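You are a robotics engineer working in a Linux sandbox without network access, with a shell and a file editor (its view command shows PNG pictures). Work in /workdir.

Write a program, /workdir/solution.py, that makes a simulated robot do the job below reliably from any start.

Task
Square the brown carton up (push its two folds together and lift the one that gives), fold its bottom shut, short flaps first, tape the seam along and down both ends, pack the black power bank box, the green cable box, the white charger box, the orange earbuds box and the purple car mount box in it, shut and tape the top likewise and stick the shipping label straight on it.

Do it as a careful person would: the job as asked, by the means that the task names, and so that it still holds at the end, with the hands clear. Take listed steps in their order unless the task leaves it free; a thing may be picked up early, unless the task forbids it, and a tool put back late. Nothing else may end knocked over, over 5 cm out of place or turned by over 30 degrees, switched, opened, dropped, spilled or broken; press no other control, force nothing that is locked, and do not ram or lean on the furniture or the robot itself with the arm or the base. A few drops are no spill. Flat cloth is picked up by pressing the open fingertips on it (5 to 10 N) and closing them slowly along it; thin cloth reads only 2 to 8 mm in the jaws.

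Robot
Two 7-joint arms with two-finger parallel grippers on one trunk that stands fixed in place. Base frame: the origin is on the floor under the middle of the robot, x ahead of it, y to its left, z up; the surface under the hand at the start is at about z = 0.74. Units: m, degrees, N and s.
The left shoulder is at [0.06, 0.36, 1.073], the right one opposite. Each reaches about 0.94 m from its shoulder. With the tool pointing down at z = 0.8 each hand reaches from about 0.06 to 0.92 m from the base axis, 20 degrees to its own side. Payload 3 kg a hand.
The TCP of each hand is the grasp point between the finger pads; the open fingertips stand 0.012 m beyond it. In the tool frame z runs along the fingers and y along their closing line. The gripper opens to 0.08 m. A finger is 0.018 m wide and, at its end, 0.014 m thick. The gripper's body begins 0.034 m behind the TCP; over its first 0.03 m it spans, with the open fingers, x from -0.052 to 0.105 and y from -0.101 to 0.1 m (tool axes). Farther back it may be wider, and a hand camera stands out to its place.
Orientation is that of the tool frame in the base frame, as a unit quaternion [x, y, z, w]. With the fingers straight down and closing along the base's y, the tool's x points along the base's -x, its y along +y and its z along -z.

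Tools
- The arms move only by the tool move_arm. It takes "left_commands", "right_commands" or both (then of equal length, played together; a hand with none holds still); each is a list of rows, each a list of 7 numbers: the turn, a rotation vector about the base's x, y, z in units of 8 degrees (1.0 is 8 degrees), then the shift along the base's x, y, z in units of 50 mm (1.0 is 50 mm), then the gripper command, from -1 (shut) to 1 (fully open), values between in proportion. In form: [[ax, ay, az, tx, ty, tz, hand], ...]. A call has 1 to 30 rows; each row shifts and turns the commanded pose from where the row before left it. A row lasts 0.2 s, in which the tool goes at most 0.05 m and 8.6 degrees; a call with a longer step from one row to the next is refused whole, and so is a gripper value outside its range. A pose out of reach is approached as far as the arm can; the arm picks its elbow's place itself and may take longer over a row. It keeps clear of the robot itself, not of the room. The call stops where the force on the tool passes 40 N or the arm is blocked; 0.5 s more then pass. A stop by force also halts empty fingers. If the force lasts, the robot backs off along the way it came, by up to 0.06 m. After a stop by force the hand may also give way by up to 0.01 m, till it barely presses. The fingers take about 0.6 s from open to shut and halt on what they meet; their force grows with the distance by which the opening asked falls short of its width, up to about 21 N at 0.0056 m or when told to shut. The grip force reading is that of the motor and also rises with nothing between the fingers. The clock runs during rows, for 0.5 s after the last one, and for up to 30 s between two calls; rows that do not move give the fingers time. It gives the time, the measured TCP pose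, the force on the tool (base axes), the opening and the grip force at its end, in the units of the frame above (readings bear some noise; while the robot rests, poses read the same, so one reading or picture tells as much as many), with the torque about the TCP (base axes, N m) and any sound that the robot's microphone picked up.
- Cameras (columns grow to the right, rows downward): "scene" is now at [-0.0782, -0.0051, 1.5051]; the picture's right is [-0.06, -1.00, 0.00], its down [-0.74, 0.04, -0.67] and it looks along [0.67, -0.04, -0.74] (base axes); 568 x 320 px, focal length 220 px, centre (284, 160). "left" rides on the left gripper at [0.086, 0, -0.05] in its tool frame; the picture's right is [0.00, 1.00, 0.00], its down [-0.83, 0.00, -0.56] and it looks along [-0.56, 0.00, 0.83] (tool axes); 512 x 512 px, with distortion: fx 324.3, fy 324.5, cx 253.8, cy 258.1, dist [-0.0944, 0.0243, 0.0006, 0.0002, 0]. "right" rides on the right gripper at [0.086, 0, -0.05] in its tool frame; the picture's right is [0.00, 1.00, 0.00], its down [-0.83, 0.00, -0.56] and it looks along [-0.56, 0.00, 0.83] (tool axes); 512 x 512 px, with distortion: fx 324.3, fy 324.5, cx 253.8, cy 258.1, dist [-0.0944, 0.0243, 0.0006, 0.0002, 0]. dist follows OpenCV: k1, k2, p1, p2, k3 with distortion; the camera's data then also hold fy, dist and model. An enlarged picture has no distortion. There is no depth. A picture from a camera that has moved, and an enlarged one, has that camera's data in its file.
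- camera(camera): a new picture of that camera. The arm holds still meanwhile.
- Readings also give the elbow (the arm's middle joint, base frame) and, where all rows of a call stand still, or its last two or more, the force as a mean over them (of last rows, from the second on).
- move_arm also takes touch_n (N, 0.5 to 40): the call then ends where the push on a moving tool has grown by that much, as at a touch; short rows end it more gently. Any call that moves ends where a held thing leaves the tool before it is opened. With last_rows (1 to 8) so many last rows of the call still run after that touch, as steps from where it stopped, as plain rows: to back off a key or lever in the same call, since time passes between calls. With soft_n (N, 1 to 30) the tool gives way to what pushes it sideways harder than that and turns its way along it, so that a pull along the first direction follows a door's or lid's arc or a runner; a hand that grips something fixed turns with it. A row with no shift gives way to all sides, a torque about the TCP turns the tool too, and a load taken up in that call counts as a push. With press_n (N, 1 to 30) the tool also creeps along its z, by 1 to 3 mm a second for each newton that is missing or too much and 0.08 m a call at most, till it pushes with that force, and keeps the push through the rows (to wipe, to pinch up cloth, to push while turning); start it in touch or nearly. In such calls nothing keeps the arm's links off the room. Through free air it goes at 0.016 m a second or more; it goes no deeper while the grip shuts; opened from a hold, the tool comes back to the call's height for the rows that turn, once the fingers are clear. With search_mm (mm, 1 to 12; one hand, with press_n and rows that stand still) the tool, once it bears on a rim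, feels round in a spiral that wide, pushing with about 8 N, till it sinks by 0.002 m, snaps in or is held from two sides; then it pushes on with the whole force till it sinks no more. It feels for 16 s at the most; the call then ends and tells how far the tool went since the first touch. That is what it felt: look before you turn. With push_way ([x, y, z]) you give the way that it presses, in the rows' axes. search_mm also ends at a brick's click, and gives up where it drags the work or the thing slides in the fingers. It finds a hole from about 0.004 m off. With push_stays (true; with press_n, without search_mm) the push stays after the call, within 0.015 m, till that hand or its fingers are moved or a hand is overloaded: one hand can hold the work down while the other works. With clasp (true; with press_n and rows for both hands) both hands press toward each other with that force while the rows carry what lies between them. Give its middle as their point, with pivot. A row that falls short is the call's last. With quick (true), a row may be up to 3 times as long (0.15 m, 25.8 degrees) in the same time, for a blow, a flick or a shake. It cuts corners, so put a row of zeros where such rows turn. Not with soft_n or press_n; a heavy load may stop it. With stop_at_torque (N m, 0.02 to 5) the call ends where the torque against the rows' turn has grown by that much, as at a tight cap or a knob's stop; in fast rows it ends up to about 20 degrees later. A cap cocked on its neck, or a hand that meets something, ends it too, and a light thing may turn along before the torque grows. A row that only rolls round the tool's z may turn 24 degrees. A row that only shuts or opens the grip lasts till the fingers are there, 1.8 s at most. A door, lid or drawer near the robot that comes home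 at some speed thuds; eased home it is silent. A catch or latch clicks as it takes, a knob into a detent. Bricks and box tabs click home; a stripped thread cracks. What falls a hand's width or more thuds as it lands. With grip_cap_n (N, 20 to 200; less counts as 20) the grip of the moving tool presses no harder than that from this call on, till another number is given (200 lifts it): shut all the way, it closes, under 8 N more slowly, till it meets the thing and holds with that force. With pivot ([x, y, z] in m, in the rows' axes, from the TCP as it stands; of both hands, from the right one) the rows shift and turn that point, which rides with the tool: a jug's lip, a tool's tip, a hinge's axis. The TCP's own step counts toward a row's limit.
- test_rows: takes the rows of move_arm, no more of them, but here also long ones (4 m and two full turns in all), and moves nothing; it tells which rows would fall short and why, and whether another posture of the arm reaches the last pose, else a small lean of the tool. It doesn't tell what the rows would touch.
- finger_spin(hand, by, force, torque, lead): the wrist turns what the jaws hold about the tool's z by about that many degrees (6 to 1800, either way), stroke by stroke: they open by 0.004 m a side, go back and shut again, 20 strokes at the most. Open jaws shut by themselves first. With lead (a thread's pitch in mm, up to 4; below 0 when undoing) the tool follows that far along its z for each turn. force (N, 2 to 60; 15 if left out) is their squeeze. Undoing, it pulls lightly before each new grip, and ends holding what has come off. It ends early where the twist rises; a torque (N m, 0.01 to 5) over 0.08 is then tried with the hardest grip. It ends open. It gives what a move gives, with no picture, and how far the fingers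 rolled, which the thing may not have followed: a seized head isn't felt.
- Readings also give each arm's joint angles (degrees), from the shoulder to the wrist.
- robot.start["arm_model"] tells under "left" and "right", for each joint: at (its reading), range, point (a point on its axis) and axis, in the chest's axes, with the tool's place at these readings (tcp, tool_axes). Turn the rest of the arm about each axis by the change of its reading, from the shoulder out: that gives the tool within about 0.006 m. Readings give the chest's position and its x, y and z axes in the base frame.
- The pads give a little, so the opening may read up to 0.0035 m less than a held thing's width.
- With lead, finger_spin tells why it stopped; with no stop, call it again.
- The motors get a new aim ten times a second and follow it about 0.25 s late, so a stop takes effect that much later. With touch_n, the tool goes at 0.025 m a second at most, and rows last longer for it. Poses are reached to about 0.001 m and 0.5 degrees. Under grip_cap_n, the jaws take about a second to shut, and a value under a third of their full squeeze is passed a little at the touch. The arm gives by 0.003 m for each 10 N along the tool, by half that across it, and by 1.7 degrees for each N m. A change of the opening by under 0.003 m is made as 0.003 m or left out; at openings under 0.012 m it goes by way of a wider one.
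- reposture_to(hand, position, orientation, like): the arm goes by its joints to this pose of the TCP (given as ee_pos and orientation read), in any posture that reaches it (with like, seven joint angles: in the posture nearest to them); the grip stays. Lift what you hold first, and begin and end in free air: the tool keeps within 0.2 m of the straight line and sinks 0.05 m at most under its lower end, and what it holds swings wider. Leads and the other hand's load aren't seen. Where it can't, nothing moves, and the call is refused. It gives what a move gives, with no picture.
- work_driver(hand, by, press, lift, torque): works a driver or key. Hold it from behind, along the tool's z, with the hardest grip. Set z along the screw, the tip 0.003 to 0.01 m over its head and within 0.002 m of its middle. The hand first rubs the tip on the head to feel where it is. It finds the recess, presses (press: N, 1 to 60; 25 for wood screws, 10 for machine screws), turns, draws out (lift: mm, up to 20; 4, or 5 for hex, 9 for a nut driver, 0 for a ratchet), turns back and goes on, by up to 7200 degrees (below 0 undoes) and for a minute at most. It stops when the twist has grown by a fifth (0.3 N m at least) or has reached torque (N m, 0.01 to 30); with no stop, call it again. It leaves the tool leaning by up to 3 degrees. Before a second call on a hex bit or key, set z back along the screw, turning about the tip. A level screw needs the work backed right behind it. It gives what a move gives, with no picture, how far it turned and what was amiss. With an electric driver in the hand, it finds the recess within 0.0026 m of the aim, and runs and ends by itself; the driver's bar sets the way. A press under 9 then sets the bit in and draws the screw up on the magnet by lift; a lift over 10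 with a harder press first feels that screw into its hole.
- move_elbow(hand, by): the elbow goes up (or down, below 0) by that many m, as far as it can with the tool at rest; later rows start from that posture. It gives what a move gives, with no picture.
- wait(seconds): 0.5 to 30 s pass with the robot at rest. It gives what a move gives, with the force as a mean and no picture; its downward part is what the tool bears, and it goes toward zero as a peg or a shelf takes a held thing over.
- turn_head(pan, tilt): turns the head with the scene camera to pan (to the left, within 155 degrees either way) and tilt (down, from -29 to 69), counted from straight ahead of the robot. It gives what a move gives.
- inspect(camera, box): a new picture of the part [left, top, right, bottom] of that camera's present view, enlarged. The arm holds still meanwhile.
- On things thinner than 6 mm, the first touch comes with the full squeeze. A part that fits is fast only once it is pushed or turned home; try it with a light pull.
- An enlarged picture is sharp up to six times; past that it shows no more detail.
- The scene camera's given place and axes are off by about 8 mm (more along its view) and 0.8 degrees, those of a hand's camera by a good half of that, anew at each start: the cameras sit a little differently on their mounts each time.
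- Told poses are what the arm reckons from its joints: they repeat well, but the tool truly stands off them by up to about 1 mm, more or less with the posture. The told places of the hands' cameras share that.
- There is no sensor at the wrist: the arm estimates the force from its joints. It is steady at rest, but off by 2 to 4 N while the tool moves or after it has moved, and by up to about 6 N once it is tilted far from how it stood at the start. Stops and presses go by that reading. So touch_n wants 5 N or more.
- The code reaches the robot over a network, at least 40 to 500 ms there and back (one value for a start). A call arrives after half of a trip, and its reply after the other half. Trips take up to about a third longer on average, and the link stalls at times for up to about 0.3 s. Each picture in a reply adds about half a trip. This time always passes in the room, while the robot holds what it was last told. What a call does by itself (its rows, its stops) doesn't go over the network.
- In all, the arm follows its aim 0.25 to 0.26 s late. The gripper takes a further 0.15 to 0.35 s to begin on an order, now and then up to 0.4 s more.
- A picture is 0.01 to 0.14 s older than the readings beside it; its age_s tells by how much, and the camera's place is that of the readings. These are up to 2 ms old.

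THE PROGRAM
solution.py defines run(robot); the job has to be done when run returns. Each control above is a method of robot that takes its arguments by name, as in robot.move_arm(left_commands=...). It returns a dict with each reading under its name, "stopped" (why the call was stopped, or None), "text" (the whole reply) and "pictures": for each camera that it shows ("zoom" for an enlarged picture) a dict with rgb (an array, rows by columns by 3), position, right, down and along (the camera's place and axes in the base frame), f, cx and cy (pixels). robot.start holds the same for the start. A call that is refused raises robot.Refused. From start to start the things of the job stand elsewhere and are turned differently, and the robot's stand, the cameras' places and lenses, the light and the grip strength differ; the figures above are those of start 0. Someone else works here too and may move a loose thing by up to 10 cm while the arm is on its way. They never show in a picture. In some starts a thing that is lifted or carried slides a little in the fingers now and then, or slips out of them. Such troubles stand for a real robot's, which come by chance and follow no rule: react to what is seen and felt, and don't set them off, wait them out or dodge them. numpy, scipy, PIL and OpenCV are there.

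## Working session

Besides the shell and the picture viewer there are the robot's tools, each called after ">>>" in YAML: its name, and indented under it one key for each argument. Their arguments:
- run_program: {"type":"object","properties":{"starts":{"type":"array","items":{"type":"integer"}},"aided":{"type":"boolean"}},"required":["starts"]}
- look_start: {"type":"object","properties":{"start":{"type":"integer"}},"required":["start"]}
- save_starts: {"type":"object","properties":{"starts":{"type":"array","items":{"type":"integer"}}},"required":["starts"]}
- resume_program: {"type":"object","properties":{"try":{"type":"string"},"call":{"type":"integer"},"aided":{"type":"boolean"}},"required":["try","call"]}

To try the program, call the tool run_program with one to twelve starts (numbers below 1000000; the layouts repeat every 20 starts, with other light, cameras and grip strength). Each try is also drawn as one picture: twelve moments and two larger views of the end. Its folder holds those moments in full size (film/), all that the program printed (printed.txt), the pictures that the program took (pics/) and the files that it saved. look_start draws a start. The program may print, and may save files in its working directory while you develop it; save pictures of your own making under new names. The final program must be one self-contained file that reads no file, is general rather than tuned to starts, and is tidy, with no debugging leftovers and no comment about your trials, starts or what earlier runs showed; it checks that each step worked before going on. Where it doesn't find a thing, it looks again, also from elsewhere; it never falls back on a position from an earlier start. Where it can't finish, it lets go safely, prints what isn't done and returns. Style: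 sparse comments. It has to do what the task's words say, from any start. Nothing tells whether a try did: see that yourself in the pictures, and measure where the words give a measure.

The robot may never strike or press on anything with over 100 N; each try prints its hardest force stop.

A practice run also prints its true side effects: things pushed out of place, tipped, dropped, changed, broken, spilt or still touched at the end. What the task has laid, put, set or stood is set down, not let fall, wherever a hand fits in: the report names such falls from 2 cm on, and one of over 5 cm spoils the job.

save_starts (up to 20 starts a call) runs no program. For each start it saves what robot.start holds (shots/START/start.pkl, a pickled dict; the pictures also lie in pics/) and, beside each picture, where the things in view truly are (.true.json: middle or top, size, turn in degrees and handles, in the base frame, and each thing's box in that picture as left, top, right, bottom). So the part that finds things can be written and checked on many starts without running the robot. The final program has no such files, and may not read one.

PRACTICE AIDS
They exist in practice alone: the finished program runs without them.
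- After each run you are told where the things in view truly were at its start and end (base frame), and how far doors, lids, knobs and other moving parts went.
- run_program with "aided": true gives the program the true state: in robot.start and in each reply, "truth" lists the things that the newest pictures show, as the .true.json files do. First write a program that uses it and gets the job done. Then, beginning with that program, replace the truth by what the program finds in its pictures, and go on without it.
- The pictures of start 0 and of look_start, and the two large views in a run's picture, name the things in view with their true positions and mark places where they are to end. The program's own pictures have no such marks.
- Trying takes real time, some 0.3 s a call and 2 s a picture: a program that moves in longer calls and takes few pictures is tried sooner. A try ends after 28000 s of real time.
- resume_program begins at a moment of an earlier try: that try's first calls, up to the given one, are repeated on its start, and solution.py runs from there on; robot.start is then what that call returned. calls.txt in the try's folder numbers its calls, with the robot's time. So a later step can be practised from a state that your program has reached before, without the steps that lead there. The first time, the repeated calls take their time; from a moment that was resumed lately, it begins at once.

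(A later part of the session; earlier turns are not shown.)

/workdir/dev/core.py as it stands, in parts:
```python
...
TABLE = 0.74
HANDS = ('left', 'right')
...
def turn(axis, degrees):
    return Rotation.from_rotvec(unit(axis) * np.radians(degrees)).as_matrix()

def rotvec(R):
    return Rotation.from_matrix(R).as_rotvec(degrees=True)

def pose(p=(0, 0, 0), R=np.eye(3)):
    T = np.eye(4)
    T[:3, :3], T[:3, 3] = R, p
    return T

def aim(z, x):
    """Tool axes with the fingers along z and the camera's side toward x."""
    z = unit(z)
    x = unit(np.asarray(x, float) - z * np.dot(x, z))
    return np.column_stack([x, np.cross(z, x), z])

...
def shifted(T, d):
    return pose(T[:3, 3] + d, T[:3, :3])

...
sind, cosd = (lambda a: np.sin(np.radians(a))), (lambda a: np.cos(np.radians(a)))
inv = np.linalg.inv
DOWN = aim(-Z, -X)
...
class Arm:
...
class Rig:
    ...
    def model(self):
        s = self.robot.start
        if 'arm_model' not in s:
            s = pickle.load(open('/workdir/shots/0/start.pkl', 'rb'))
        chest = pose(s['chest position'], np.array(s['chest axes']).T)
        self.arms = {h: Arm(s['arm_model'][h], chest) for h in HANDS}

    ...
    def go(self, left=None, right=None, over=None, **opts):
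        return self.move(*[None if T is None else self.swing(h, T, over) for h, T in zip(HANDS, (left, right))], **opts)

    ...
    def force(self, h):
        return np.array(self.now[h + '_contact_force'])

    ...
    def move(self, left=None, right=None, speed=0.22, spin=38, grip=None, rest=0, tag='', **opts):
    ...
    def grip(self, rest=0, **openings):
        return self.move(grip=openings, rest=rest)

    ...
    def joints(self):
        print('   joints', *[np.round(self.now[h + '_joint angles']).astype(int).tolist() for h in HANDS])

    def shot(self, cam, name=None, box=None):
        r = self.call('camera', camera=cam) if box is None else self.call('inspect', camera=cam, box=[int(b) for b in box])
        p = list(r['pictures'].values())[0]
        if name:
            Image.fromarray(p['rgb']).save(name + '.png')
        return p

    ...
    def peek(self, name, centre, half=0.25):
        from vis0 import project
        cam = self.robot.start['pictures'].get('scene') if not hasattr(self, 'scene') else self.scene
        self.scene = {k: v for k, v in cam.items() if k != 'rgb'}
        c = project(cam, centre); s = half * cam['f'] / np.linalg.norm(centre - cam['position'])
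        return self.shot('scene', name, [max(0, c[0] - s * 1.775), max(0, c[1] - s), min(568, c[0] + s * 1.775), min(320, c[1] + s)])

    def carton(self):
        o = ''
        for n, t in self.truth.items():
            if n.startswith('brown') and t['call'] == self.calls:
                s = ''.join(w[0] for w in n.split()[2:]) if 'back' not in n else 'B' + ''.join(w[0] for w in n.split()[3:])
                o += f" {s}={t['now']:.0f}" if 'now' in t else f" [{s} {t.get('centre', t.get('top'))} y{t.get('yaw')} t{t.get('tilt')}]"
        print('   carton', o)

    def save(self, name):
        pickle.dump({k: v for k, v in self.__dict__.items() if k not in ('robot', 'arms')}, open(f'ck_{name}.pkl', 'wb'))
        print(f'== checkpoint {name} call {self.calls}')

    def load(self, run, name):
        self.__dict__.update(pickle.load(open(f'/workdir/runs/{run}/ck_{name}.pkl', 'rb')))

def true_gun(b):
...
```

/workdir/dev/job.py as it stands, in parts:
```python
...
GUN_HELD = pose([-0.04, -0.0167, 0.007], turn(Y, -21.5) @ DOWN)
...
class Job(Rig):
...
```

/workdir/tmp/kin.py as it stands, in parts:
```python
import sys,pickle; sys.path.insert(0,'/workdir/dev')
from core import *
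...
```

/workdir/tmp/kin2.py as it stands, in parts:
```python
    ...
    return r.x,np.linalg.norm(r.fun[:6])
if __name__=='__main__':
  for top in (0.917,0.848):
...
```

>>> resume_program:
  try: "053_start0"
  call: 64

```text
start 0: the program ran to its end; ended at 135 s after 5 calls; force stops 0; side effects: tape gun is still touched; picture: runs/054_start0/film.png
truly, at the start (base frame, m): brown carton middle [0.542, 0.046, 0.742], turned -91.0 degrees; black power bank box middle [0.491, 0.25, 0.762], turned -92.0 degrees; brown carton inside top [0.497, 0.046, 0.818], turned -91.0 degrees; green cable box middle [0.576, 0.361, 0.76], turned -92.0 degrees; white charger box middle [0.609, 0.251, 0.765], turned -90.0 degrees; orange earbuds box middle [0.691, 0.361, 0.763], turned -90.0 degrees; purple car mount box middle [0.706, 0.251, 0.765], turned -88.0 degrees; shipping label middle [0.578, -0.502, 0.815], turned -92.0 degrees; picking mat middle [0.591, 0.306, 0.744], turned -90.0 degrees; brown carton back wall middle [0.538, -0.104, 0.751], turned to 178.0 degrees (shut 90.0, open 0.0); brown carton back bottom flap middle [0.45, -0.103, 0.751], turned to 0.0 degrees (shut 90.0, open 0.0); brown carton back top flap middle [0.627, -0.106, 0.751], turned to 0.0 degrees (shut 90.0, open 0.0); brown carton left bottom flap middle [0.457, 0.082, 0.748], turned to 0.0 degrees (shut 90.0, open 0.0); brown carton front bottom flap middle [0.453, 0.047, 0.742], turned to 0.0 degrees (shut 90.0, open 0.0); brown carton left wall middle [0.542, 0.081, 0.748], turned to 2.0 degrees (shut 90.0, open 0.0); brown carton front top flap middle [0.63, 0.044, 0.742], turned to 0.0 degrees (shut 90.0, open 0.0)
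truly, at the end (base frame, m): brown carton middle [0.509, 0.027, 0.866], turned -172.0 degrees; black power bank box middle [0.491, 0.25, 0.762], turned -92.0 degrees; brown carton inside top [0.521, -0.048, 0.911], turned -172.0 degrees; green cable box middle [0.576, 0.361, 0.76], turned -92.0 degrees; white charger box middle [0.609, 0.251, 0.765], turned -90.0 degrees; orange earbuds box middle [0.691, 0.361, 0.763], turned -90.0 degrees; purple car mount box middle [0.706, 0.251, 0.765], turned -88.0 degrees; shipping label middle [0.578, -0.502, 0.815], turned -92.0 degrees; red tape gun middle [0.602, -0.051, 1.139], turned -76.0 degrees; brown carton back bottom flap middle [0.528, -0.1, 0.946], turned to 41.0 degrees (shut 90.0, open 0.0); brown carton front bottom flap middle [0.513, 0.005, 0.948], turned to 36.0 degrees (shut 90.0, open 0.0); brown carton left bottom flap middle [0.593, -0.038, 0.916], turned to 85.8 degrees (shut 90.0, open 0.0); brown carton right bottom flap middle [0.447, -0.06, 0.916], turned to 86.3 degrees (shut 90.0, open 0.0); brown carton left wall middle [0.631, -0.032, 0.866], turned to 89.7 degrees (shut 90.0, open 0.0); brown carton back wall middle [0.531, -0.125, 0.866], turned to 90.3 degrees (shut 90.0, open 0.0); brown carton right wall middle [0.41, -0.065, 0.866], turned to 89.7 degrees (shut 90.0, open 0.0)
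truly, parts that move: brown carton back wall turns from 90 (shut) to 0 (open) degrees: 178 at the start, 90.1 to 178 on the way, 90.3 at the end; brown carton back bottom flap turns from 90 (shut) to 0 (open) degrees: 0 at the start, 0 to 82.1 on the way, 41 at the end; brown carton back top flap turns from 90 (shut) to 0 (open) degrees: 0 at the start, 0 to 0.6 on the way, 0.2 at the end; brown carton left bottom flap turns from 90 (shut) to 0 (open) degrees: 0 at the start, 0 to 93.9 on the way, 85.8 at the end; brown carton front bottom flap turns from 90 (shut) to 0 (open) degrees: 0 at the start, 0 to 71.2 on the way, 36 at the end; brown carton left wall turns from 90 (shut) to 0 (open) degrees: 2 at the start, 2 to 89.9 on the way, 89.7 at the end; brown carton front top flap turns from 90 (shut) to 0 (open) degrees: 0 at the start, -9.1 to 0.9 on the way, -9.1 at the end; brown carton right bottom flap turns from 90 (shut) to 0 (open) degrees: 69.4 at the start, 69.4 to 94.5 on the way, 86.3 at the end
#65 t133  | l [0.486, 0.438, 1.076] e[1, 1, 0] 0d F[2.3, -1.6, 3.6] g33.8/0 
#66 t135  | r [0.586, -0.058, 1.177] e[2, -1, -4] 0d F[0.4, -1.2, -5.2] g22.0/21 
   joints [-26, -21, 15, 139, 6, 61, -14] [-57, 0, 72, 118, 77, 68, 68]
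{'stopped': None, 'text': 'right hand would fall short: row 1, 2 (row 1: joint 7 at its end (1 is at the shoulder); short by 0.05 m and 5.0 degrees; no clear posture reaches the last pose from here)', 'right hand would fall short': 'row 1, 2 (row 1: joint 7 at its end (1 is at the shoulder); short by 0.05 m and 5.0 degrees; no clear posture reaches the last pose from here)', 'pictures': {}}
{'stopped': None, 'text': 'right hand would fall short: row 2 (row 2: joint 4, 5 at its end (1 is at the shoulder); short by 0.038 m and 8.0 degrees; no clear posture reaches the last pose from here; it does with the tool turned by [-13.0, 5.0, 6.0] degrees about the base axes)', 'right hand would fall short': 'row 2 (row 2: joint 4, 5 at its end (1 is at the shoulder); short by 0.038 m and 8.0 degrees; no clear posture reaches the last pose from here; it does with the tool turned by [-13.0, 5.0, 6.0] degrees about the base axes)', 'pictures': {}}
{'stopped': None, 'text': 'every row is in reach', 'every row is in reach': '', 'pictures': {}}
== checkpoint neutral call 66
```

```bash
cd /workdir; cat > tmp/kin3.py <<'EOF'
import sys,pickle; sys.path.insert(0,'/workdir/dev')
from core import *
s=pickle.load(open('/workdir/shots/0/start.pkl','rb'))
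chest=pose(s['chest position'],np.array(s['chest axes']).T)
ARM={h:Arm(s['arm_model'][h],chest) for h in HANDS}
def rod(a,th):
    K=np.array([[0,-a[2],a[1]],[a[2],0,-a[0]],[-a[1],a[0],0]])
    return np.eye(3)+np.sin(th)[:,None,None]*K+(1-np.cos(th))[:,None,None]*(K@K)
def fk(arm,Q):
    n=len(Q); R=np.tile(np.eye(3),(n,1,1)); t=np.zeros((n,3)); P=[];A=[]
    for j,(p,a) in enumerate(zip(arm.points,arm.axes)):
        P.append(R@p+t); A.append(R@a)
        Rj=rod(a,np.radians(Q[:,j]-arm.zero[j])); t=t+np.einsum('nij,nj->ni',R,p-Rj@p); R=R@Rj
    return R@arm.tool[:3,:3], R@arm.tool[:3,3]+t, np.stack(P,1), np.stack(A,1)
def margin(arm,goals,seeds=None,it=70):
    """best joint margin (deg) for each goal"""
    seeds=np.array([[j1,20,j3,110,j5,70,j7] for j1,j3 in ((0,0),(-50,60),(30,-30),(-10,50)) for j5 in (10,80) for j7 in (-150,-45,70)],float)
    G=np.repeat(np.array(goals),len(seeds),0); Q=np.tile(seeds,(len(goals),1))
    lo,hi=arm.range.T
    for k in range(it):
        R,t,P,A=fk(arm,Q)
        e=np.c_[G[:,:3,3]-t,0.2*Rotation.from_matrix(G[:,:3,:3]@R.transpose(0,2,1)).as_rotvec()]
        J=np.concatenate([np.cross(A,t[:,None]-P),0.2*A],2).transpose(0,2,1)
        Ji=J.transpose(0,2,1)@np.linalg.inv(J@J.transpose(0,2,1)+1e-4*np.eye(6))
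        g=0.25*(np.exp(-(Q-lo)/15)-np.exp(-(hi-Q)/15))*(k<it-12)
        st=(Ji@e[...,None])[...,0]+g-(Ji@(J@g[...,None]))[...,0]
        st*=np.minimum(1,0.4/np.abs(st).max(1))[:,None]
        Q=np.clip(Q+np.degrees(st),lo,hi)
    m=np.minimum(Q-lo,hi-Q); m[:,3]=np.minimum(Q[:,3]-27,hi[3]-Q[:,3])
    ok=(np.linalg.norm(e,axis=1)<0.002)&(np.abs(Q[:,4])<140)&(Q[:,5]>-10)&(np.abs(Q[:,2])<125)
    m=np.where(ok,m.min(1),-99).reshape(len(goals),-1); i=m.argmax(1)
    return m.max(1),Q.reshape(len(goals),-1,7)[np.arange(len(goals)),i]
ROLLER=np.array([0.1415,-0.0505,0])
def gun(K,x,z,lean,flip,droop=21.5):
    H=pose([-0.032,-0.0167,0.007],turn(Y,-droop)@DOWN@turn(Z,180*flip))
    return K@pose([x,0,z],np.column_stack([-Z,X,-Y])@turn(Z,-lean))@pose(-ROLLER)@H
if __name__=='__main__':
    xs=np.arange(0.40,0.76,0.05)
    print('x',np.round(xs,2))
    for flip in (0,1):
      for z in (0.917,0.843):
        for y in (-0.08,0.07):
          for psi in (0,-20,-40):
            o=f'flip{flip} z{z} y{y:5} psi{psi:4}'
            for w in ((0.135,-0.055,48),(-0.125,0.0,-62)):
                m,Q=margin(ARM['right'],[gun(pose([x,y,z],turn(Z,psi)),*w,flip) for x in xs])
                o+=' |'+''.join(f'{v:4.0f}' if v>-90 else '   .' for v in m)
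            print(o)
EOF
time python tmp/kin3.py
```

```text
x [0.4  0.45 0.5  0.55 0.6  0.65 0.7  0.75]
flip0 z0.917 y-0.08 psi   0 |  22  16   6   .   .   .   .   . |   .   .   .   .   6  11  17  24
flip0 z0.917 y-0.08 psi -20 |  28  24  18  12   0   .   .   . |   4   .   .   .   .   .   .   .
flip0 z0.917 y-0.08 psi -40 |  36  32  28  24  18  11   1   . |  20  19  21  28   .   .   .   .
flip0 z0.917 y 0.07 psi   0 |  15   7   .   .   .   .   .   . |   .   .   .   .   .   .   .  31
flip0 z0.917 y 0.07 psi -20 |  26  21  15   8   .   .   .   . |  25  26   .   .   .   .   .   .
flip0 z0.917 y 0.07 psi -40 |  46  40  33  26  19  11   0   . |  46  47  45  40  36  32  29  26
flip0 z0.843 y-0.08 psi   0 |  26  19   7   .   .   .   .   . |   .   .   .   .   4   9  16  27
flip0 z0.843 y-0.08 psi -20 |  34  29  23  15   .   .   .   . |   2   .   .   .   .   .   .   .
flip0 z0.843 y-0.08 psi -40 |  44  40  35  29  23  15   3   . |  19  19  25  25   .   .   .   .
flip0 z0.843 y 0.07 psi   0 |  19  10   .   .   .   .   .   . |   .   .   .   .   .   .   .  29
flip0 z0.843 y 0.07 psi -20 |  32  26  20  11   .   .   .   . |  24   .   .   .   .   .   .   .
flip0 z0.843 y 0.07 psi -40 |  50  48  40  33  25  16   0   . |  47  45  41  37  33  30  26   .
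flip1 z0.917 y-0.08 psi   0 |  56  45  23   .   .   .   .   . |   .   .   .   .   .  19  28  25
flip1 z0.917 y-0.08 psi -20 |  63  63  55  43  17   .   .   . |   .   .   .   .   .   .   .   .
flip1 z0.917 y-0.08 psi -40 |  42  52  62  64  56  46  25   . |  19  18  22  24   .   .   .   .
flip1 z0.917 y 0.07 psi   0 |  50  34   .   .   .   .   .   . |   .   .   .   .   .   .   .   .
flip1 z0.917 y 0.07 psi -20 |  67  60  52  38  -0   .   .   . |   .   .   .   .   .   .   .   .
flip1 z0.917 y 0.07 psi -40 |  46  55  64  63  55  44  22   . |  43  44  41  38  36  32  29  25
flip1 z0.843 y-0.08 psi   0 |  48  39  13   .   .   .   .   . |   .   .   .   .  10  18   .  22
flip1 z0.843 y-0.08 psi -20 |  61  54  47  37  -1   .   .   . |   .   .   .   .   .   .   .   .
flip1 z0.843 y-0.08 psi -40 |  46  55  62  55  48  38  16   . |  19  20  21  24   .   .   .   .
flip1 z0.843 y 0.07 psi   0 |  42  27   .   .   .   .   .   . |   .   .   .   .   .   .   .  24
flip1 z0.843 y 0.07 psi -20 |  58  52  44  32   .   .   .   . |   .   .   .   .   .   .   .   .
flip1 z0.843 y 0.07 psi -40 |  49  58  59  54  47  37  11   . |  39  38  36  32  29  28   .   .
real	0m3.312s
user	0m3.398s
sys	0m0.052s
```

```bash
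cd /workdir; cat > solution.py <<'EOF'
import sys,re; sys.path.insert(0,'/workdir/dev')
from job import *
import job
def run(robot):
    b=Job(robot); b.load('054_start0','neutral'); b.strict=False
    job.GUN_HELD[0,3]=-0.032
    b.move(shifted(b.cmd['left'],[0,0.2,0.1]))
    b.K=pose([0.5,-0.05,0.95],turn(Z,-40)); b.move(None,b.gun(0.1,0.05,10)); b.joints()
    def test(way):
        rows=[];last=b.cmd['right']
        for T in way:
            rows.append([float(v) for v in [*(rotvec(T[:3,:3]@last[:3,:3].T)/8),*((T[:3,3]-last[:3,3])/0.05),-1]]); last=T
        return robot.test_rows(right_commands=rows)['text']
    W=[(0.15,0.03,30),(0.135,-0.055,48),(0.11,0,35),(0.11,0.022,15),(0.0,0.012,-15),(-0.09,0.012,-45),(-0.125,0.005,-62),(-0.118,-0.055,-55),(-0.118,-0.055,-35),(-0.15,0.05,-35)]
    f=open('log.txt','w')
    for z in (0.917,0.843):
      for y in (-0.02,0.04,0.1):
        for psi in (-30,-40,-50,-60):
            o=f'z{z} y{y:5} psi{psi} '
            for x in (0.41,0.46,0.51,0.56,0.61,0.66):
                b.K=pose([x,y,z],turn(Z,psi)); t=test([b.gun(*w) for w in W])
                print(z,y,psi,x,t,file=f)
                m=re.search(r'short: row (\d+)',t)
                o+=' '+('ok  ' if not m else (m.group(1)+('j' if 'joint' in t else 'c' if 'meet' in t else '?')).ljust(4))
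            print(o)
EOF
```

```text
(no output)
```

>>> resume_program:
  try: "054_start0"
  call: 66

```text
start 0: the program ran to its end; ended at 162 s after 146 calls; force stops 0; side effects: tape gun is still touched; picture: runs/055_start0/film.png
truly, at the start (base frame, m): brown carton middle [0.542, 0.046, 0.742], turned -91.0 degrees; black power bank box middle [0.491, 0.25, 0.762], turned -92.0 degrees; brown carton inside top [0.497, 0.046, 0.818], turned -91.0 degrees; green cable box middle [0.576, 0.361, 0.76], turned -92.0 degrees; white charger box middle [0.609, 0.251, 0.765], turned -90.0 degrees; orange earbuds box middle [0.691, 0.361, 0.763], turned -90.0 degrees; purple car mount box middle [0.706, 0.251, 0.765], turned -88.0 degrees; shipping label middle [0.578, -0.502, 0.815], turned -92.0 degrees; picking mat middle [0.591, 0.306, 0.744], turned -90.0 degrees; brown carton back wall middle [0.538, -0.104, 0.751], turned to 178.0 degrees (shut 90.0, open 0.0); brown carton back bottom flap middle [0.45, -0.103, 0.751], turned to 0.0 degrees (shut 90.0, open 0.0); brown carton back top flap middle [0.627, -0.106, 0.751], turned to 0.0 degrees (shut 90.0, open 0.0); brown carton left bottom flap middle [0.457, 0.082, 0.748], turned to 0.0 degrees (shut 90.0, open 0.0); brown carton front bottom flap middle [0.453, 0.047, 0.742], turned to 0.0 degrees (shut 90.0, open 0.0); brown carton left wall middle [0.542, 0.081, 0.748], turned to 2.0 degrees (shut 90.0, open 0.0); brown carton front top flap middle [0.63, 0.044, 0.742], turned to 0.0 degrees (shut 90.0, open 0.0)
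truly, at the end (base frame, m): brown carton middle [0.509, 0.027, 0.866], turned -172.0 degrees; black power bank box middle [0.491, 0.25, 0.762], turned -92.0 degrees; brown carton inside top [0.521, -0.048, 0.911], turned -172.0 degrees; green cable box middle [0.576, 0.361, 0.76], turned -92.0 degrees; white charger box middle [0.609, 0.251, 0.765], turned -90.0 degrees; orange earbuds box middle [0.691, 0.361, 0.763], turned -90.0 degrees; purple car mount box middle [0.706, 0.251, 0.765], turned -88.0 degrees; shipping label middle [0.578, -0.502, 0.815], turned -92.0 degrees; red tape gun middle [0.633, -0.162, 1.12], turned 140.0 degrees; brown carton back bottom flap middle [0.528, -0.1, 0.946], turned to 41.0 degrees (shut 90.0, open 0.0); brown carton left bottom flap middle [0.593, -0.038, 0.916], turned to 85.8 degrees (shut 90.0, open 0.0); brown carton front bottom flap middle [0.513, 0.005, 0.948], turned to 36.0 degrees (shut 90.0, open 0.0); brown carton back wall middle [0.531, -0.125, 0.866], turned to 90.3 degrees (shut 90.0, open 0.0); brown carton right bottom flap middle [0.447, -0.06, 0.916], turned to 86.3 degrees (shut 90.0, open 0.0); brown carton left wall middle [0.631, -0.032, 0.866], turned to 89.7 degrees (shut 90.0, open 0.0); brown carton right wall middle [0.41, -0.065, 0.866], turned to 89.7 degrees (shut 90.0, open 0.0)
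truly, parts that move: brown carton back wall turns from 90 (shut) to 0 (open) degrees: 178 at the start, 90.3 to 178 on the way, 90.3 at the end; brown carton back bottom flap turns from 90 (shut) to 0 (open) degrees: 0 at the start, 0 to 44.6 on the way, 41 at the end; brown carton back top flap turns from 90 (shut) to 0 (open) degrees: 0 at the start, 0 to 0 on the way, 0 at the end; brown carton left bottom flap turns from 90 (shut) to 0 (open) degrees: 0 at the start, 0 to 88 on the way, 85.8 at the end; brown carton front bottom flap turns from 90 (shut) to 0 (open) degrees: 0 at the start, 0 to 57.4 on the way, 36 at the end; brown carton left wall turns from 90 (shut) to 0 (open) degrees: 2 at the start, 2 to 89.7 on the way, 89.7 at the end; brown carton front top flap turns from 90 (shut) to 0 (open) degrees: 0 at the start, 0 to 0 on the way, 0 at the end; brown carton right bottom flap turns from 90 (shut) to 0 (open) degrees: 87.2 at the start, 86.3 to 87.2 on the way, 86.3 at the end
#67 t136  | l [0.487, 0.638, 1.177] e[2, 1, 1] 0d F[0.7, -1.7, 3.1] g33.8/0 
#68 t138  | r [0.621, -0.16, 1.163] e[0, 0, -2] 0d F[-0.5, 1.1, -4.9] g22.0/21 
   joints [-34, -10, 1, 114, 0, 76, -32] [-57, -24, 63, 131, 107, 56, 80]
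z0.917 y-0.02 psi-30  7c   7c   7c   7c   7c   2j  
z0.917 y-0.02 psi-40  7c   6c   6c   7c   7c   7c  
z0.917 y-0.02 psi-50  6c   6c   6c   7c   ok   ok  
z0.917 y-0.02 psi-60  6c   6c   7c   7c   ok   ok  
z0.917 y 0.04 psi-30  7c   7c   7c   7c   7c   2j  
z0.917 y 0.04 psi-40  6c   6c   6c   7c   7c   ok  
z0.917 y 0.04 psi-50  6c   6c   6c   7c   7c   ok  
z0.917 y 0.04 psi-60  6c   6c   6c   7c   7j   7j  
z0.917 y  0.1 psi-30  6c   6c   6c   7c   7c   2j  
z0.917 y  0.1 psi-40  6c   6c   6c   7c   7c   ok  
z0.917 y  0.1 psi-50  6c   6c   6c   7c   7c   ok  
z0.917 y  0.1 psi-60  6c   6c   6c   7j   7j   6j  
z0.843 y-0.02 psi-30  7c   7c   6c   6c   6c   2j  
z0.843 y-0.02 psi-40  6c   6c   6c   6c   6c   7c  
z0.843 y-0.02 psi-50  6c   6c   6c   6c   ok   ok  
z0.843 y-0.02 psi-60  6c   6c   6c   7c   ok   ok  
z0.843 y 0.04 psi-30  6c   6c   6c   6c   6c   2j  
z0.843 y 0.04 psi-40  6c   6c   6c   6c   7c   8j  
z0.843 y 0.04 psi-50  6c   6c   6c   7c   7c   ok  
z0.843 y 0.04 psi-60  5c   6c   6c   7c   7j   7j  
z0.843 y  0.1 psi-30  6c   6c   6c   6c   7c   2j  
z0.843 y  0.1 psi-40  6c   6c   6c   6c   7c   ok  
z0.843 y  0.1 psi-50  6c   6c   6c   7c   7c   7c  
z0.843 y  0.1 psi-60  5c   6c   6c   7j   7j   7j
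```

```bash
cd /workdir/runs/055_start0; grep -E "^0.917 0.04 -40 (0.46|0.61)|^0.843 0.04 -30 0.61|^0.917 0.04 -60 0.61" log.txt | cut -c1-420
```

```text
0.917 0.04 -40 0.46 right hand would fall short: row 6, 7, 8, 9, 10 (row 6: the arm would meet the robot's body; short by 0.045 m and 8.0 degrees; another posture of the arm reaches the last pose)
0.917 0.04 -40 0.61 right hand would fall short: row 7, 8 (row 7: the arm would meet the robot's body; short by 0.036 m and 7.0 degrees; another posture of the arm reaches the last pose)
0.917 0.04 -60 0.61 right hand would fall short: row 7 (row 7: joint 5, 6 at its end (1 is at the shoulder); short by 0.022 m and 4.0 degrees; another posture of the arm reaches the last pose)
0.843 0.04 -30 0.61 right hand would fall short: row 6, 7, 8, 9, 10 (row 6: the arm would meet the robot's body; short by 0.017 m and 3.0 degrees; another posture of the arm reaches the last pose)
```

View /workdir/runs/055_start0/film.png

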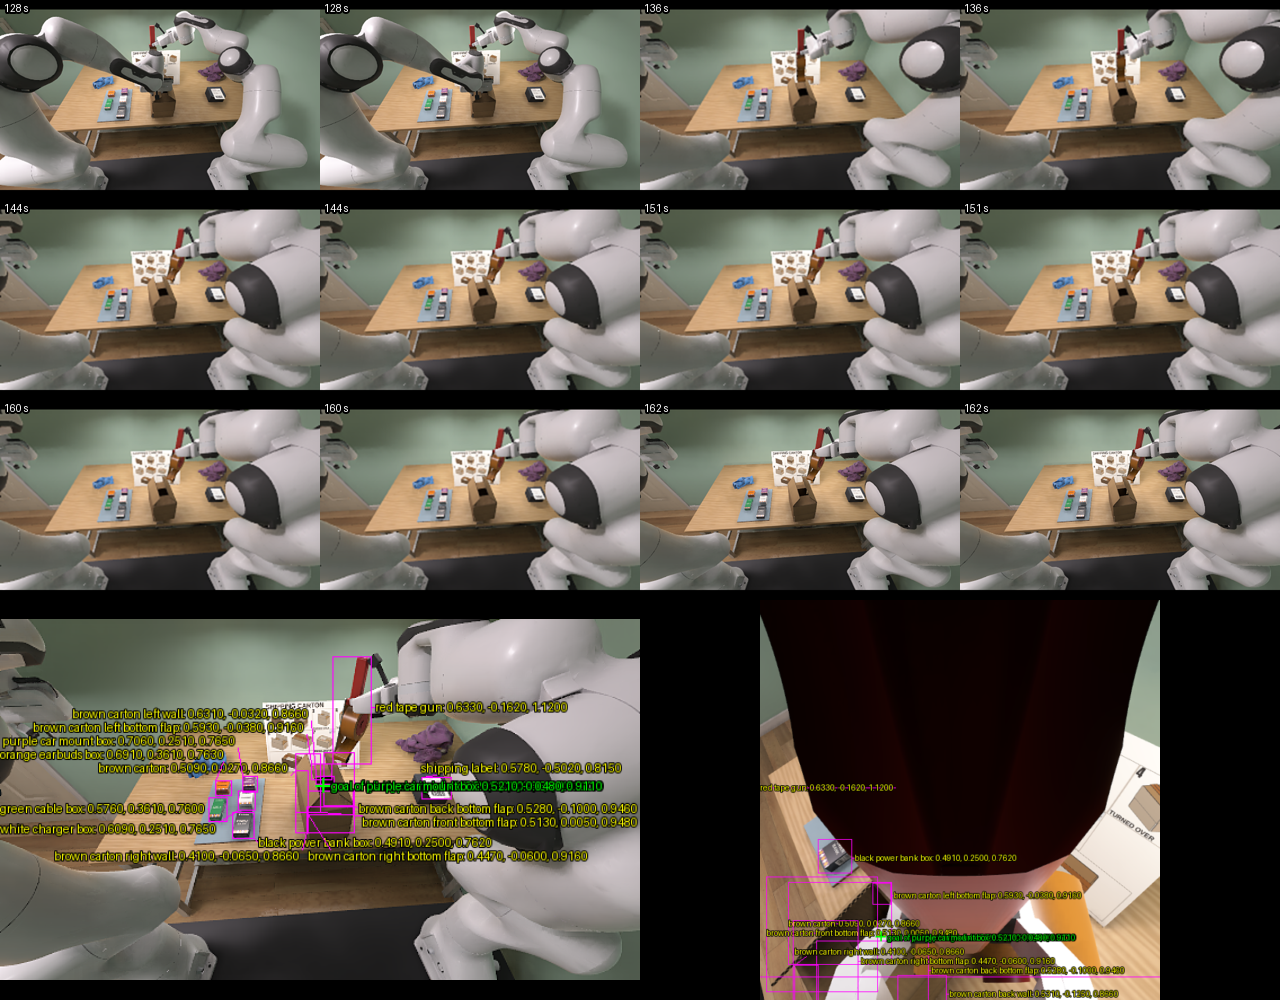

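```bash
cd /workdir
cat > tmp/kin4.py <<'EOF'
from kin3 import *
xs=np.arange(0.40,0.76,0.05)
print('x',np.round(xs,2))
for droop in (0,-15):
  for z in (0.917,0.843):
    for y in (-0.15,-0.05,0.05):
      for psi in (10,0,-10,-20):
        o=f'droop{droop:3} z{z} y{y:5} psi{psi:4}'
        for w in ((0.135,-0.055,48),(-0.125,0.0,-62)):
            m,Q=margin(ARM['right'],[gun(pose([x,y,z],turn(Z,psi)),*w,0,droop) for x in xs])
            o+=' |'+''.join(f'{v:4.0f}' if v>-90 else '   .' for v in m)
        if z>0.9 or y==-0.05: print(o)
EOF
cd tmp; python kin4.py
```

```text
x [0.4  0.45 0.5  0.55 0.6  0.65 0.7  0.75]
droop  0 z0.917 y-0.15 psi  10 |  28  22  14   .   .   .   .   . |   .   .   .   6  14  22  30  39
droop  0 z0.917 y-0.15 psi   0 |  32  26  20  10   .   .   .   . |   .   .   .   .   4  13  22  30
droop  0 z0.917 y-0.15 psi -10 |  36  31  25  18   7   .   .   . |   .   .   .   .   2  10  17  26
droop  0 z0.917 y-0.15 psi -20 |  40  36  31  25  18   4   .   . |   .   .   .   1   6  11  18  28
droop  0 z0.917 y-0.05 psi  10 |  26  20  11   .   .   .   .   . |   .   .   .   4  12  21  30  39
droop  0 z0.917 y-0.05 psi   0 |  32  26  19   8   .   .   .   . |   .   .   .   2   9  16  25  33
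droop  0 z0.917 y-0.05 psi -10 |  38  32  26  19   7   .   .   . |   .   .   .   6  10  16  25  34
droop  0 z0.917 y-0.05 psi -20 |  45  40  35  28  20   6   .   . |   .   .   .   .   .   .  28  34
droop  0 z0.917 y 0.05 psi  10 |  24  16   .   .   .   .   .   . |   .   2   5  11  18  26  34  43
droop  0 z0.917 y 0.05 psi   0 |  31  24  16   .   .   .   .   . |   .   .   8  13  18  26  34  42
droop  0 z0.917 y 0.05 psi -10 |  40  33  26  17   .   .   .   . |   .   .   .   .   .  30  38  45
droop  0 z0.917 y 0.05 psi -20 |  51  45  38  30  20   .   .   . |   .   .   .   .   .   .   .   .
droop  0 z0.843 y-0.05 psi  10 |  31  23  12   .   .   .   .   . |   .   .   .   7  15  24  32  41
droop  0 z0.843 y-0.05 psi   0 |  36  30  22  -2   .   .   .   . |   .   .   .   4  12  20  28  36
droop  0 z0.843 y-0.05 psi -10 |  43  37  30  22   .   .   .   . |   .   .   .   4  13  21  29  36
droop  0 z0.843 y-0.05 psi -20 |  51  45  39  32  23   .   .   . |   .   .   .   .   .  25  32  37
droop-15 z0.917 y-0.15 psi  10 |  35  29  22  13   .   .   .   . |   .   1   8  15  23  32  41  51
droop-15 z0.917 y-0.15 psi   0 |  40  35  29  21   7   .   .   . |   .   .   .   6  14  23  32  41
droop-15 z0.917 y-0.15 psi -10 |  46  41  36  29  21   .   .   . |   .   .   .   .   8  17  25  34
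droop-15 z0.917 y-0.15 psi -20 |  51  49  44  38  31  22   .   . |   .   .   .   1   7  15  24  32
droop-15 z0.917 y-0.05 psi  10 |  36  29  22   9   .   .   .   . |   .   .   5  14  22  31  40  49
droop-15 z0.917 y-0.05 psi   0 |  43  37  30  22   .   .   .   . |   .   .   0   8  16  24  33  42
droop-15 z0.917 y-0.05 psi -10 |  51  46  40  33  23   .   .   . |   .   .   2   7  14  22  31  39
droop-15 z0.917 y-0.05 psi -20 |  52  53  49  43  36  25   .   . |   .   .   .  10  16  25  33  41
droop-15 z0.917 y 0.05 psi  10 |  36  28  18   .   .   .   .   . |   .   5  11  19  26  35  43  53
droop-15 z0.917 y 0.05 psi   0 |  45  39  30  19   .   .   .   . |   2   6  11  17  24  32  40  48
droop-15 z0.917 y 0.05 psi -10 |  51  48  42  34  18   .   .   . |   .   .  13  18  27  34  41  48
droop-15 z0.917 y 0.05 psi -20 |  47  46  46  45  36  14   .   . |   .   .   .   .  29  36  43  50
droop-15 z0.843 y-0.05 psi  10 |  39  33  24   .   .   .   .   . |   .   2  10  18  26  34  43  52
droop-15 z0.843 y-0.05 psi   0 |  46  40  33  23   .   .   .   . |   .   .   5  12  20  28  36  45
droop-15 z0.843 y-0.05 psi -10 |  52  47  41  33  20   .   .   . |   .   .   6  12  19  26  34  42
droop-15 z0.843 y-0.05 psi -20 |  51  49  46  41  32  14   .   . |   .   7  11  16  22  29  36  43
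```

```bash
cd /workdir
cat > dev/job.py <<'EOF'
from core import *

ROLLER = np.array([0.1415, -0.0505, 0])

class Job(Rig):
    held = np.array([-0.033, -0.0165, 0.0065])
    droop = 21.5

    def sounds(self):
        return self.now.get('heard') or ''

    def look(self, name=None, half=0.2):
        self.peek(name, self.K[:3, 3], half)
        self.carton()

    def locate(self, z):
        self.look()
        t = self.truth['brown carton inside']
        self.K = pose([*t['top'][:2], z], turn(Z, (t['yaw'] + 90) % 180 - 90))

    def local(self, T, d):
        return shifted(T, self.K[:3, :3] @ d)

    def push(self, h):
        return self.K[:3, :3].T @ np.array(self.now.get(h + '_mean force', self.now[h + '_contact_force']))

    def pairs(self, make, *way, **opts):
        return self.move(*[[make(s, *w) for w in way] for s in (1, -1)], tag=str(way[-1]), **opts)

    def end_hand(self, s, x, z):
        return self.K @ pose([s * x, 0, z + 0.012], aim(-Z, s * Y))

    def fold_shorts(self):
        self.go(*[self.end_hand(s, 0.142, 0.096) for s in (1, -1)], over=self.K[2, 3] + 0.143, grip=dict(left=0, right=0))
        self.pairs(self.end_hand, (0.142, 0.058), (0.131, 0.058), speed=0.1)
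        for g in (0.03, 0.055, 0.08):
            self.grip(left=g, right=g)
        self.pairs(self.end_hand, (0.118, 0.046), (0.108, 0.031), (0.108, 0.011), (0.118, 0.001), (0.127, -0.004), (0.127, -0.021), speed=0.06, rest=12)
        self.pairs(self.end_hand, (0.127, 0.1))

    def fold_longs(self):
        def tips(z): return self.K @ pose([0, 0.04, z + 0.012], aim(-Z, Y))
        def edge(s, x, a, R, r=0.0725, z=0):
            return self.K @ pose([x, s * (0.077 - r * sind(a)), r * cosd(a) + z], R) @ pose(-0.012 * Z)
        def right(a, **k):
            tilt = np.interp(a, [0, 35, 90], [12, 25, 10])
            return edge(-1, 0.08, a, aim([0, sind(tilt), -cosd(tilt)], -Y) @ turn(Z, -30), **k)
        def left(a, **k): return edge(1, -0.07, a, DOWN, **k)
        self.move(None, self.local(self.cmd['right'], [0.03, -0.17, 0.02]))
        self.go(tips(0.1), right(0, r=0.1), grip=dict(right=0))
        self.move([tips(0.04), tips(-0.007)], speed=0.08, rest=2)
        self.move(None, [right(a) for a in range(0, 36, 5)], speed=0.04, rest=1)
        self.move([tips(0.1), self.local(tips(0.1), [-0.05, 0.07, 0.01])], grip=dict(left=0.08))
        self.move(None, [right(a) for a in range(42, 85, 7)] + [right(90, z=-0.003)], speed=0.05, rest=1)
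        self.go(left(0, r=0.1), grip=dict(left=0))
        self.look()
        self.move([left(a) for a in range(0, 85, 7)] + [self.K @ pose([-0.07, 0, 0.009], DOWN)], speed=0.045, rest=1)
        self.move(grip=dict(left=0.02), rest=3)
        self.look()
        self.move(None, [self.local(self.cmd['right'], d) for d in ([0, 0, 0.03], [0.02, -0.15, 0.09])], speed=0.15)

    def in_hand(self, droop=None):
        return pose(self.held, turn(Y, -(self.droop if droop is None else droop)) @ DOWN)

    def gun(self, x, z, lean, yaw=0, frame=None, droop=None):
        R = turn(Z, yaw) @ np.column_stack([-Z, X, -Y]) @ turn(Z, -lean)
        return (self.K if frame is None else frame) @ pose([x, 0, z], R) @ pose(-ROLLER) @ self.in_hand(droop)

    def roll(self, *way, speed=0.03, spin=20):
        self.move(right=[self.gun(*w) for w in way], speed=speed, spin=spin, rest=3, tag=str(np.round(way[-1], 4).tolist()))
        return self.sounds()

    def take_gun(self, G):
        self.held, self.droop = Job.held.copy(), Job.droop
        level = G @ self.in_hand(0)
        grasp = G @ pose(self.held, turn(X, -10) @ DOWN)
        self.go(right=shifted(grasp, 0.1 * Z), over=1.05, grip=dict(right=0.055))
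        self.move(right=grasp, speed=0.1)
        self.grip(right=0, rest=5)
        self.move(right=shifted(level, 0.1 * Z), speed=0.1, rest=1)
        self.move(right=shifted(level, 0.27 * Z))

    def set_gun(self, G):
        spot = pose([max(G[0, 3], 0.55), G[1, 3] + 0.01, TABLE], turn(Z, -45))
        def stand(z, droop): return self.gun(0, z, -10, frame=spot, droop=droop)
        self.go(right=stand(0.07, 21.5)); self.joints()
        self.shot('right'); true_gun(self)
        self.move(right=stand(0.02, 21.5), speed=0.1)
        self.move(right=stand(0.009, 21.5), speed=0.03, rest=2)
        for d in (10, 0, -15):
            self.move(right=stand(0.009, d), spin=25, rest=2)
            self.shot('right'); true_gun(self)
        self.droop = -15
        self.move(right=stand(0.03, -15), speed=0.05, rest=2)
        self.shot('right', 'set'); true_gun(self); self.joints()
        self.move(right=stand(self.K[2, 3] - TABLE + 0.05, -15))

    def return_gun(self, G):
        self.go(right=shifted(G @ self.in_hand(21.5), 0.12 * Z), over=1.1)
        self.move(right=shifted(G @ self.in_hand(21.5), 0.012 * Z), speed=0.1)
        self.move(right=G @ self.in_hand(21.5), speed=0.03, rest=3)
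        self.grip(right=0.05, rest=3)
        self.move(right=shifted(G @ self.in_hand(21.5), 0.12 * Z), speed=0.1)
EOF
cat > solution.py <<'EOF'
import sys; sys.path.insert(0,'/workdir/dev')
from job import *
def run(robot):
    b=Job(robot); b.load('050_start0','shorts'); b.strict=False
    G=pose([0.6,-0.319,0.769],turn(Z,11))
    b.fold_longs(); b.locate(0.917); b.save('shut'); b.take_gun(G); b.set_gun(G)
    b.move(None,b.gun(0.16,0.05,15)); b.shot('right'); true_gun(b); b.save('gun')
EOF
python - <<'EOF'
import sys; sys.path.insert(0,'/workdir/dev')
from core import *
print(np.round(aim([0,sind(12),-cosd(12)],-Y)@turn(Z,-30),2))
R=np.column_stack([-Z,X,-Y])@turn(Z,10); print(R@np.array([-0.1745,0.034,0]))
R=np.column_stack([-Z,X,-Y])@turn(Z,-10); print(R@np.array([-0.1745,0.034,0]))
EOF
```

```text
[[ 0.5  -0.87  0.  ]
 [-0.85 -0.49  0.21]
 [-0.18 -0.1  -0.98]]
[0.00318186 0.         0.17775299]
[0.06378507 0.         0.16594491]
```

>>> resume_program:
  try: "050_start0"
  call: 39
  aided: true

```text
start 0: the program crashed; ended at 94 s after 7 calls; force stops 0; side effects: order carton back bottom is still touched; picture: runs/056_start0/film.png
truly, at the start (base frame, m): brown carton middle [0.542, 0.046, 0.742], turned -91.0 degrees; black power bank box middle [0.491, 0.25, 0.762], turned -92.0 degrees; brown carton inside top [0.497, 0.046, 0.818], turned -91.0 degrees; green cable box middle [0.576, 0.361, 0.76], turned -92.0 degrees; white charger box middle [0.609, 0.251, 0.765], turned -90.0 degrees; orange earbuds box middle [0.691, 0.361, 0.763], turned -90.0 degrees; purple car mount box middle [0.706, 0.251, 0.765], turned -88.0 degrees; shipping label middle [0.578, -0.502, 0.815], turned -92.0 degrees; picking mat middle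 [0.591, 0.306, 0.744], turned -90.0 degrees; brown carton back wall middle [0.538, -0.104, 0.751], turned to 178.0 degrees (shut 90.0, open 0.0); brown carton back bottom flap middle [0.45, -0.103, 0.751], turned to 0.0 degrees (shut 90.0, open 0.0); brown carton back top flap middle [0.627, -0.106, 0.751], turned to 0.0 degrees (shut 90.0, open 0.0); brown carton left bottom flap middle [0.457, 0.082, 0.748], turned to 0.0 degrees (shut 90.0, open 0.0); brown carton front bottom flap middle [0.453, 0.047, 0.742], turned to 0.0 degrees (shut 90.0, open 0.0); brown carton left wall middle [0.542, 0.081, 0.748], turned to 2.0 degrees (shut 90.0, open 0.0); brown carton front top flap middle [0.63, 0.044, 0.742], turned to 0.0 degrees (shut 90.0, open 0.0)
truly, at the end (base frame, m): brown carton middle [0.546, 0.06, 0.866], turned 180.0 degrees; black power bank box middle [0.491, 0.25, 0.762], turned -92.0 degrees; brown carton inside top [0.546, -0.017, 0.911], turned 180.0 degrees; green cable box middle [0.576, 0.361, 0.76], turned -92.0 degrees; white charger box middle [0.609, 0.251, 0.765], turned -90.0 degrees; orange earbuds box middle [0.691, 0.361, 0.763], turned -90.0 degrees; purple car mount box middle [0.706, 0.251, 0.765], turned -88.0 degrees; shipping label middle [0.578, -0.502, 0.815], turned -92.0 degrees; brown carton left bottom flap middle [0.619, -0.017, 0.913], turned to 90.0 degrees (shut 90.0, open 0.0); brown carton left wall middle [0.657, -0.017, 0.866], turned to 89.8 degrees (shut 90.0, open 0.0); brown carton back bottom flap middle [0.545, -0.055, 0.917], turned to 90.3 degrees (shut 90.0, open 0.0); brown carton front bottom flap middle [0.546, 0.06, 0.955], turned to -0.0 degrees (shut 90.0, open 0.0); brown carton back wall middle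 [0.545, -0.093, 0.866], turned to 90.2 degrees (shut 90.0, open 0.0); brown carton right bottom flap middle [0.472, -0.016, 0.913], turned to 90.0 degrees (shut 90.0, open 0.0); brown carton left top flap middle [0.657, -0.017, 0.781], turned to 0.0 degrees (shut 90.0, open 0.0); brown carton back top flap middle [0.545, -0.091, 0.778], turned to 3.3 degrees (shut 90.0, open 0.0)
truly, parts that move: brown carton back wall turns from 90 (shut) to 0 (open) degrees: 178 at the start, 90.1 to 178 on the way, 90.2 at the end; brown carton back bottom flap turns from 90 (shut) to 0 (open) degrees: 0 at the start, 0 to 90.3 on the way, 90.3 at the end; brown carton back top flap turns from 90 (shut) to 0 (open) degrees: 0 at the start, 0 to 3.3 on the way, 3.3 at the end; brown carton left bottom flap turns from 90 (shut) to 0 (open) degrees: 0 at the start, 0 to 93.7 on the way, 90 at the end; brown carton front bottom flap turns from 90 (shut) to 0 (open) degrees: 0 at the start, 0 to 0 on the way, -0 at the end; brown carton left wall turns from 90 (shut) to 0 (open) degrees: 2 at the start, 2 to 89.9 on the way, 89.8 at the end; brown carton front top flap turns from 90 (shut) to 0 (open) degrees: 0 at the start, -0.2 to 0.1 on the way, -0.2 at the end; brown carton right bottom flap turns from 90 (shut) to 0 (open) degrees: 69.4 at the start, 69.4 to 94.4 on the way, 90 at the end
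#40 t76  | r [0.446, -0.182, 1.048] e[0, 1, -1] 0d F[-0.2, 0.6, -0.2] g80.0/0 
#41 t80  | l [0.545, 0.029, 1.029] e[2, 2, 0] 0d F[1.8, -0.8, 1.3] g80.0/0 | r [0.623, -0.092, 1.028] e[0, 0, -1] 0d F[0.1, 0.6, -0.4] g0.0/13 
#42 t83  | l [0.544, 0.03, 0.923] e[1, 3, 1] 0d F[0.6, -1.9, 4.5] g79.8/0 
#43 t86  | r [0.623, -0.052, 0.992] e[0, 1, 5] 0d F[-2.6, 1.3, 11.1] g0.0/13 
#44 t88  | l [0.494, 0.101, 1.04] e[1, 4, 1] 0d F[1.5, -2.0, 2.6] g80.0/0 
#45 t91  | r [0.623, -0.019, 0.932] e[0, 1, 6] 0d F[-2.6, -0.1, 12.3] g0.0/13 
#46 t94  | l [0.479, 0.076, 1.033] e[6, 12, 4] 24d F[1.8, -1.4, 2.1] g0.0/17 {'left hand out of reach, approached as far as the arm can': 'row 11 (row 11: the arm would meet the other arm; short by 0.003 m and 8.0 degrees)'}
   joints [-40, -16, 72, 130, 18, 56, -4] [1, 29, 31, 106, -9, 44, -85]
Traceback (most recent call last):
  File "solution.py", line 6, in run
    b.fold_longs(); b.locate(0.917); b.save('shut'); b.take_gun(G); b.set_gun(G)
    ~~~~~~~~~~~~^^
  File "/workdir/dev/job.py", line 55, in fold_longs
    self.go(left(0, r=0.1), grip=dict(left=0))
    ~~~~~~~^^^^^^^^^^^^^^^^^^^^^^^^^^^^^^^^^^^
  File "/workdir/dev/core.py", line 115, in go
    return self.move(*[None if T is None else self.swing(h, T, over) for h, T in zip(HANDS, (left, right))], **opts)
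           ~~~~~~~~~^^^^^^^^^^^^^^^^^^^^^^^^^^^^^^^^^^^^^^^^^^^^^^^^^^^^^^^^^^^^^^^^^^^^^^^^^^^^^^^^^^^^^^^^^^^^^^^^
  File "/workdir/dev/core.py", line 173, in move
    raise Stuck(r[short[0]])
core.Stuck: row 11 (row 11: the arm would meet the other arm; short by 0.003 m and 8.0 degrees)
```

```bash
cd /workdir; python - <<'EOF'
s=open('dev/job.py').read()
i=s.index("    def fold_longs"); j=s.index("    def in_hand(")
s=s[:i]+'''    def fold_longs(self):
        def tips(z): return self.K @ pose([0, 0.04, z + 0.012], aim(-Z, Y))
        def right(a, lift=0):
            r, off, tilt = (np.interp(a, [0, 35, 50, 60, 70, 80, 90], v) for v in (
                [0.0725, 0.0725, 0.0725, 0.072, 0.066, 0.058, 0.054], [0, 0, 0.002, 0.0036, 0.006, 0.007, 0.003], [12, 25, 30, 40, 45, 45, 45]))
            p = [0.085, r * sind(a) - off * cosd(a) - 0.077, r * cosd(a) + off * sind(a) + lift]
            return self.K @ pose(p, aim([0, sind(tilt), -cosd(tilt)], -Y)) @ pose(-0.012 * Z)
        def left(a, lift=0):
            r = np.interp(a, [50, 90], [0.0725, 0.077])
            return self.K @ pose([-0.07, 0.077 - r * sind(a), r * cosd(a) + 0.012 + lift], DOWN)
        self.move(None, self.local(self.cmd['right'], [0.03, -0.17, 0.02]))
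        self.go(tips(0.1), right(0, 0.03), grip=dict(right=0))
        self.move([tips(0.04), tips(-0.007)], speed=0.08, rest=2)
        self.move(None, [right(a) for a in range(0, 36, 5)], speed=0.04, rest=1)
        self.move([tips(0.1), self.local(tips(0.1), [-0.05, 0.12, 0.01])])
        self.move(None, [right(a) for a in range(40, 91, 5)], speed=0.05, rest=1)
        self.go(self.local(left(0, 0.03), 0.1 * Y), grip=dict(left=0))
        self.move(left(0, 0.03))
        self.look()
        self.move([left(a) for a in range(0, 85, 7)] + [left(90, -0.003)], speed=0.045, rest=1)
        self.move(grip=dict(left=0.02), rest=3)
        self.look()
        self.move(None, [self.local(self.cmd['right'], d) for d in ([0, -0.02, 0.03], [0.02, -0.15, 0.09])], speed=0.15)

'''+s[j:]
open('dev/job.py','w').write(s)
EOF
```

```text
(no output)
```

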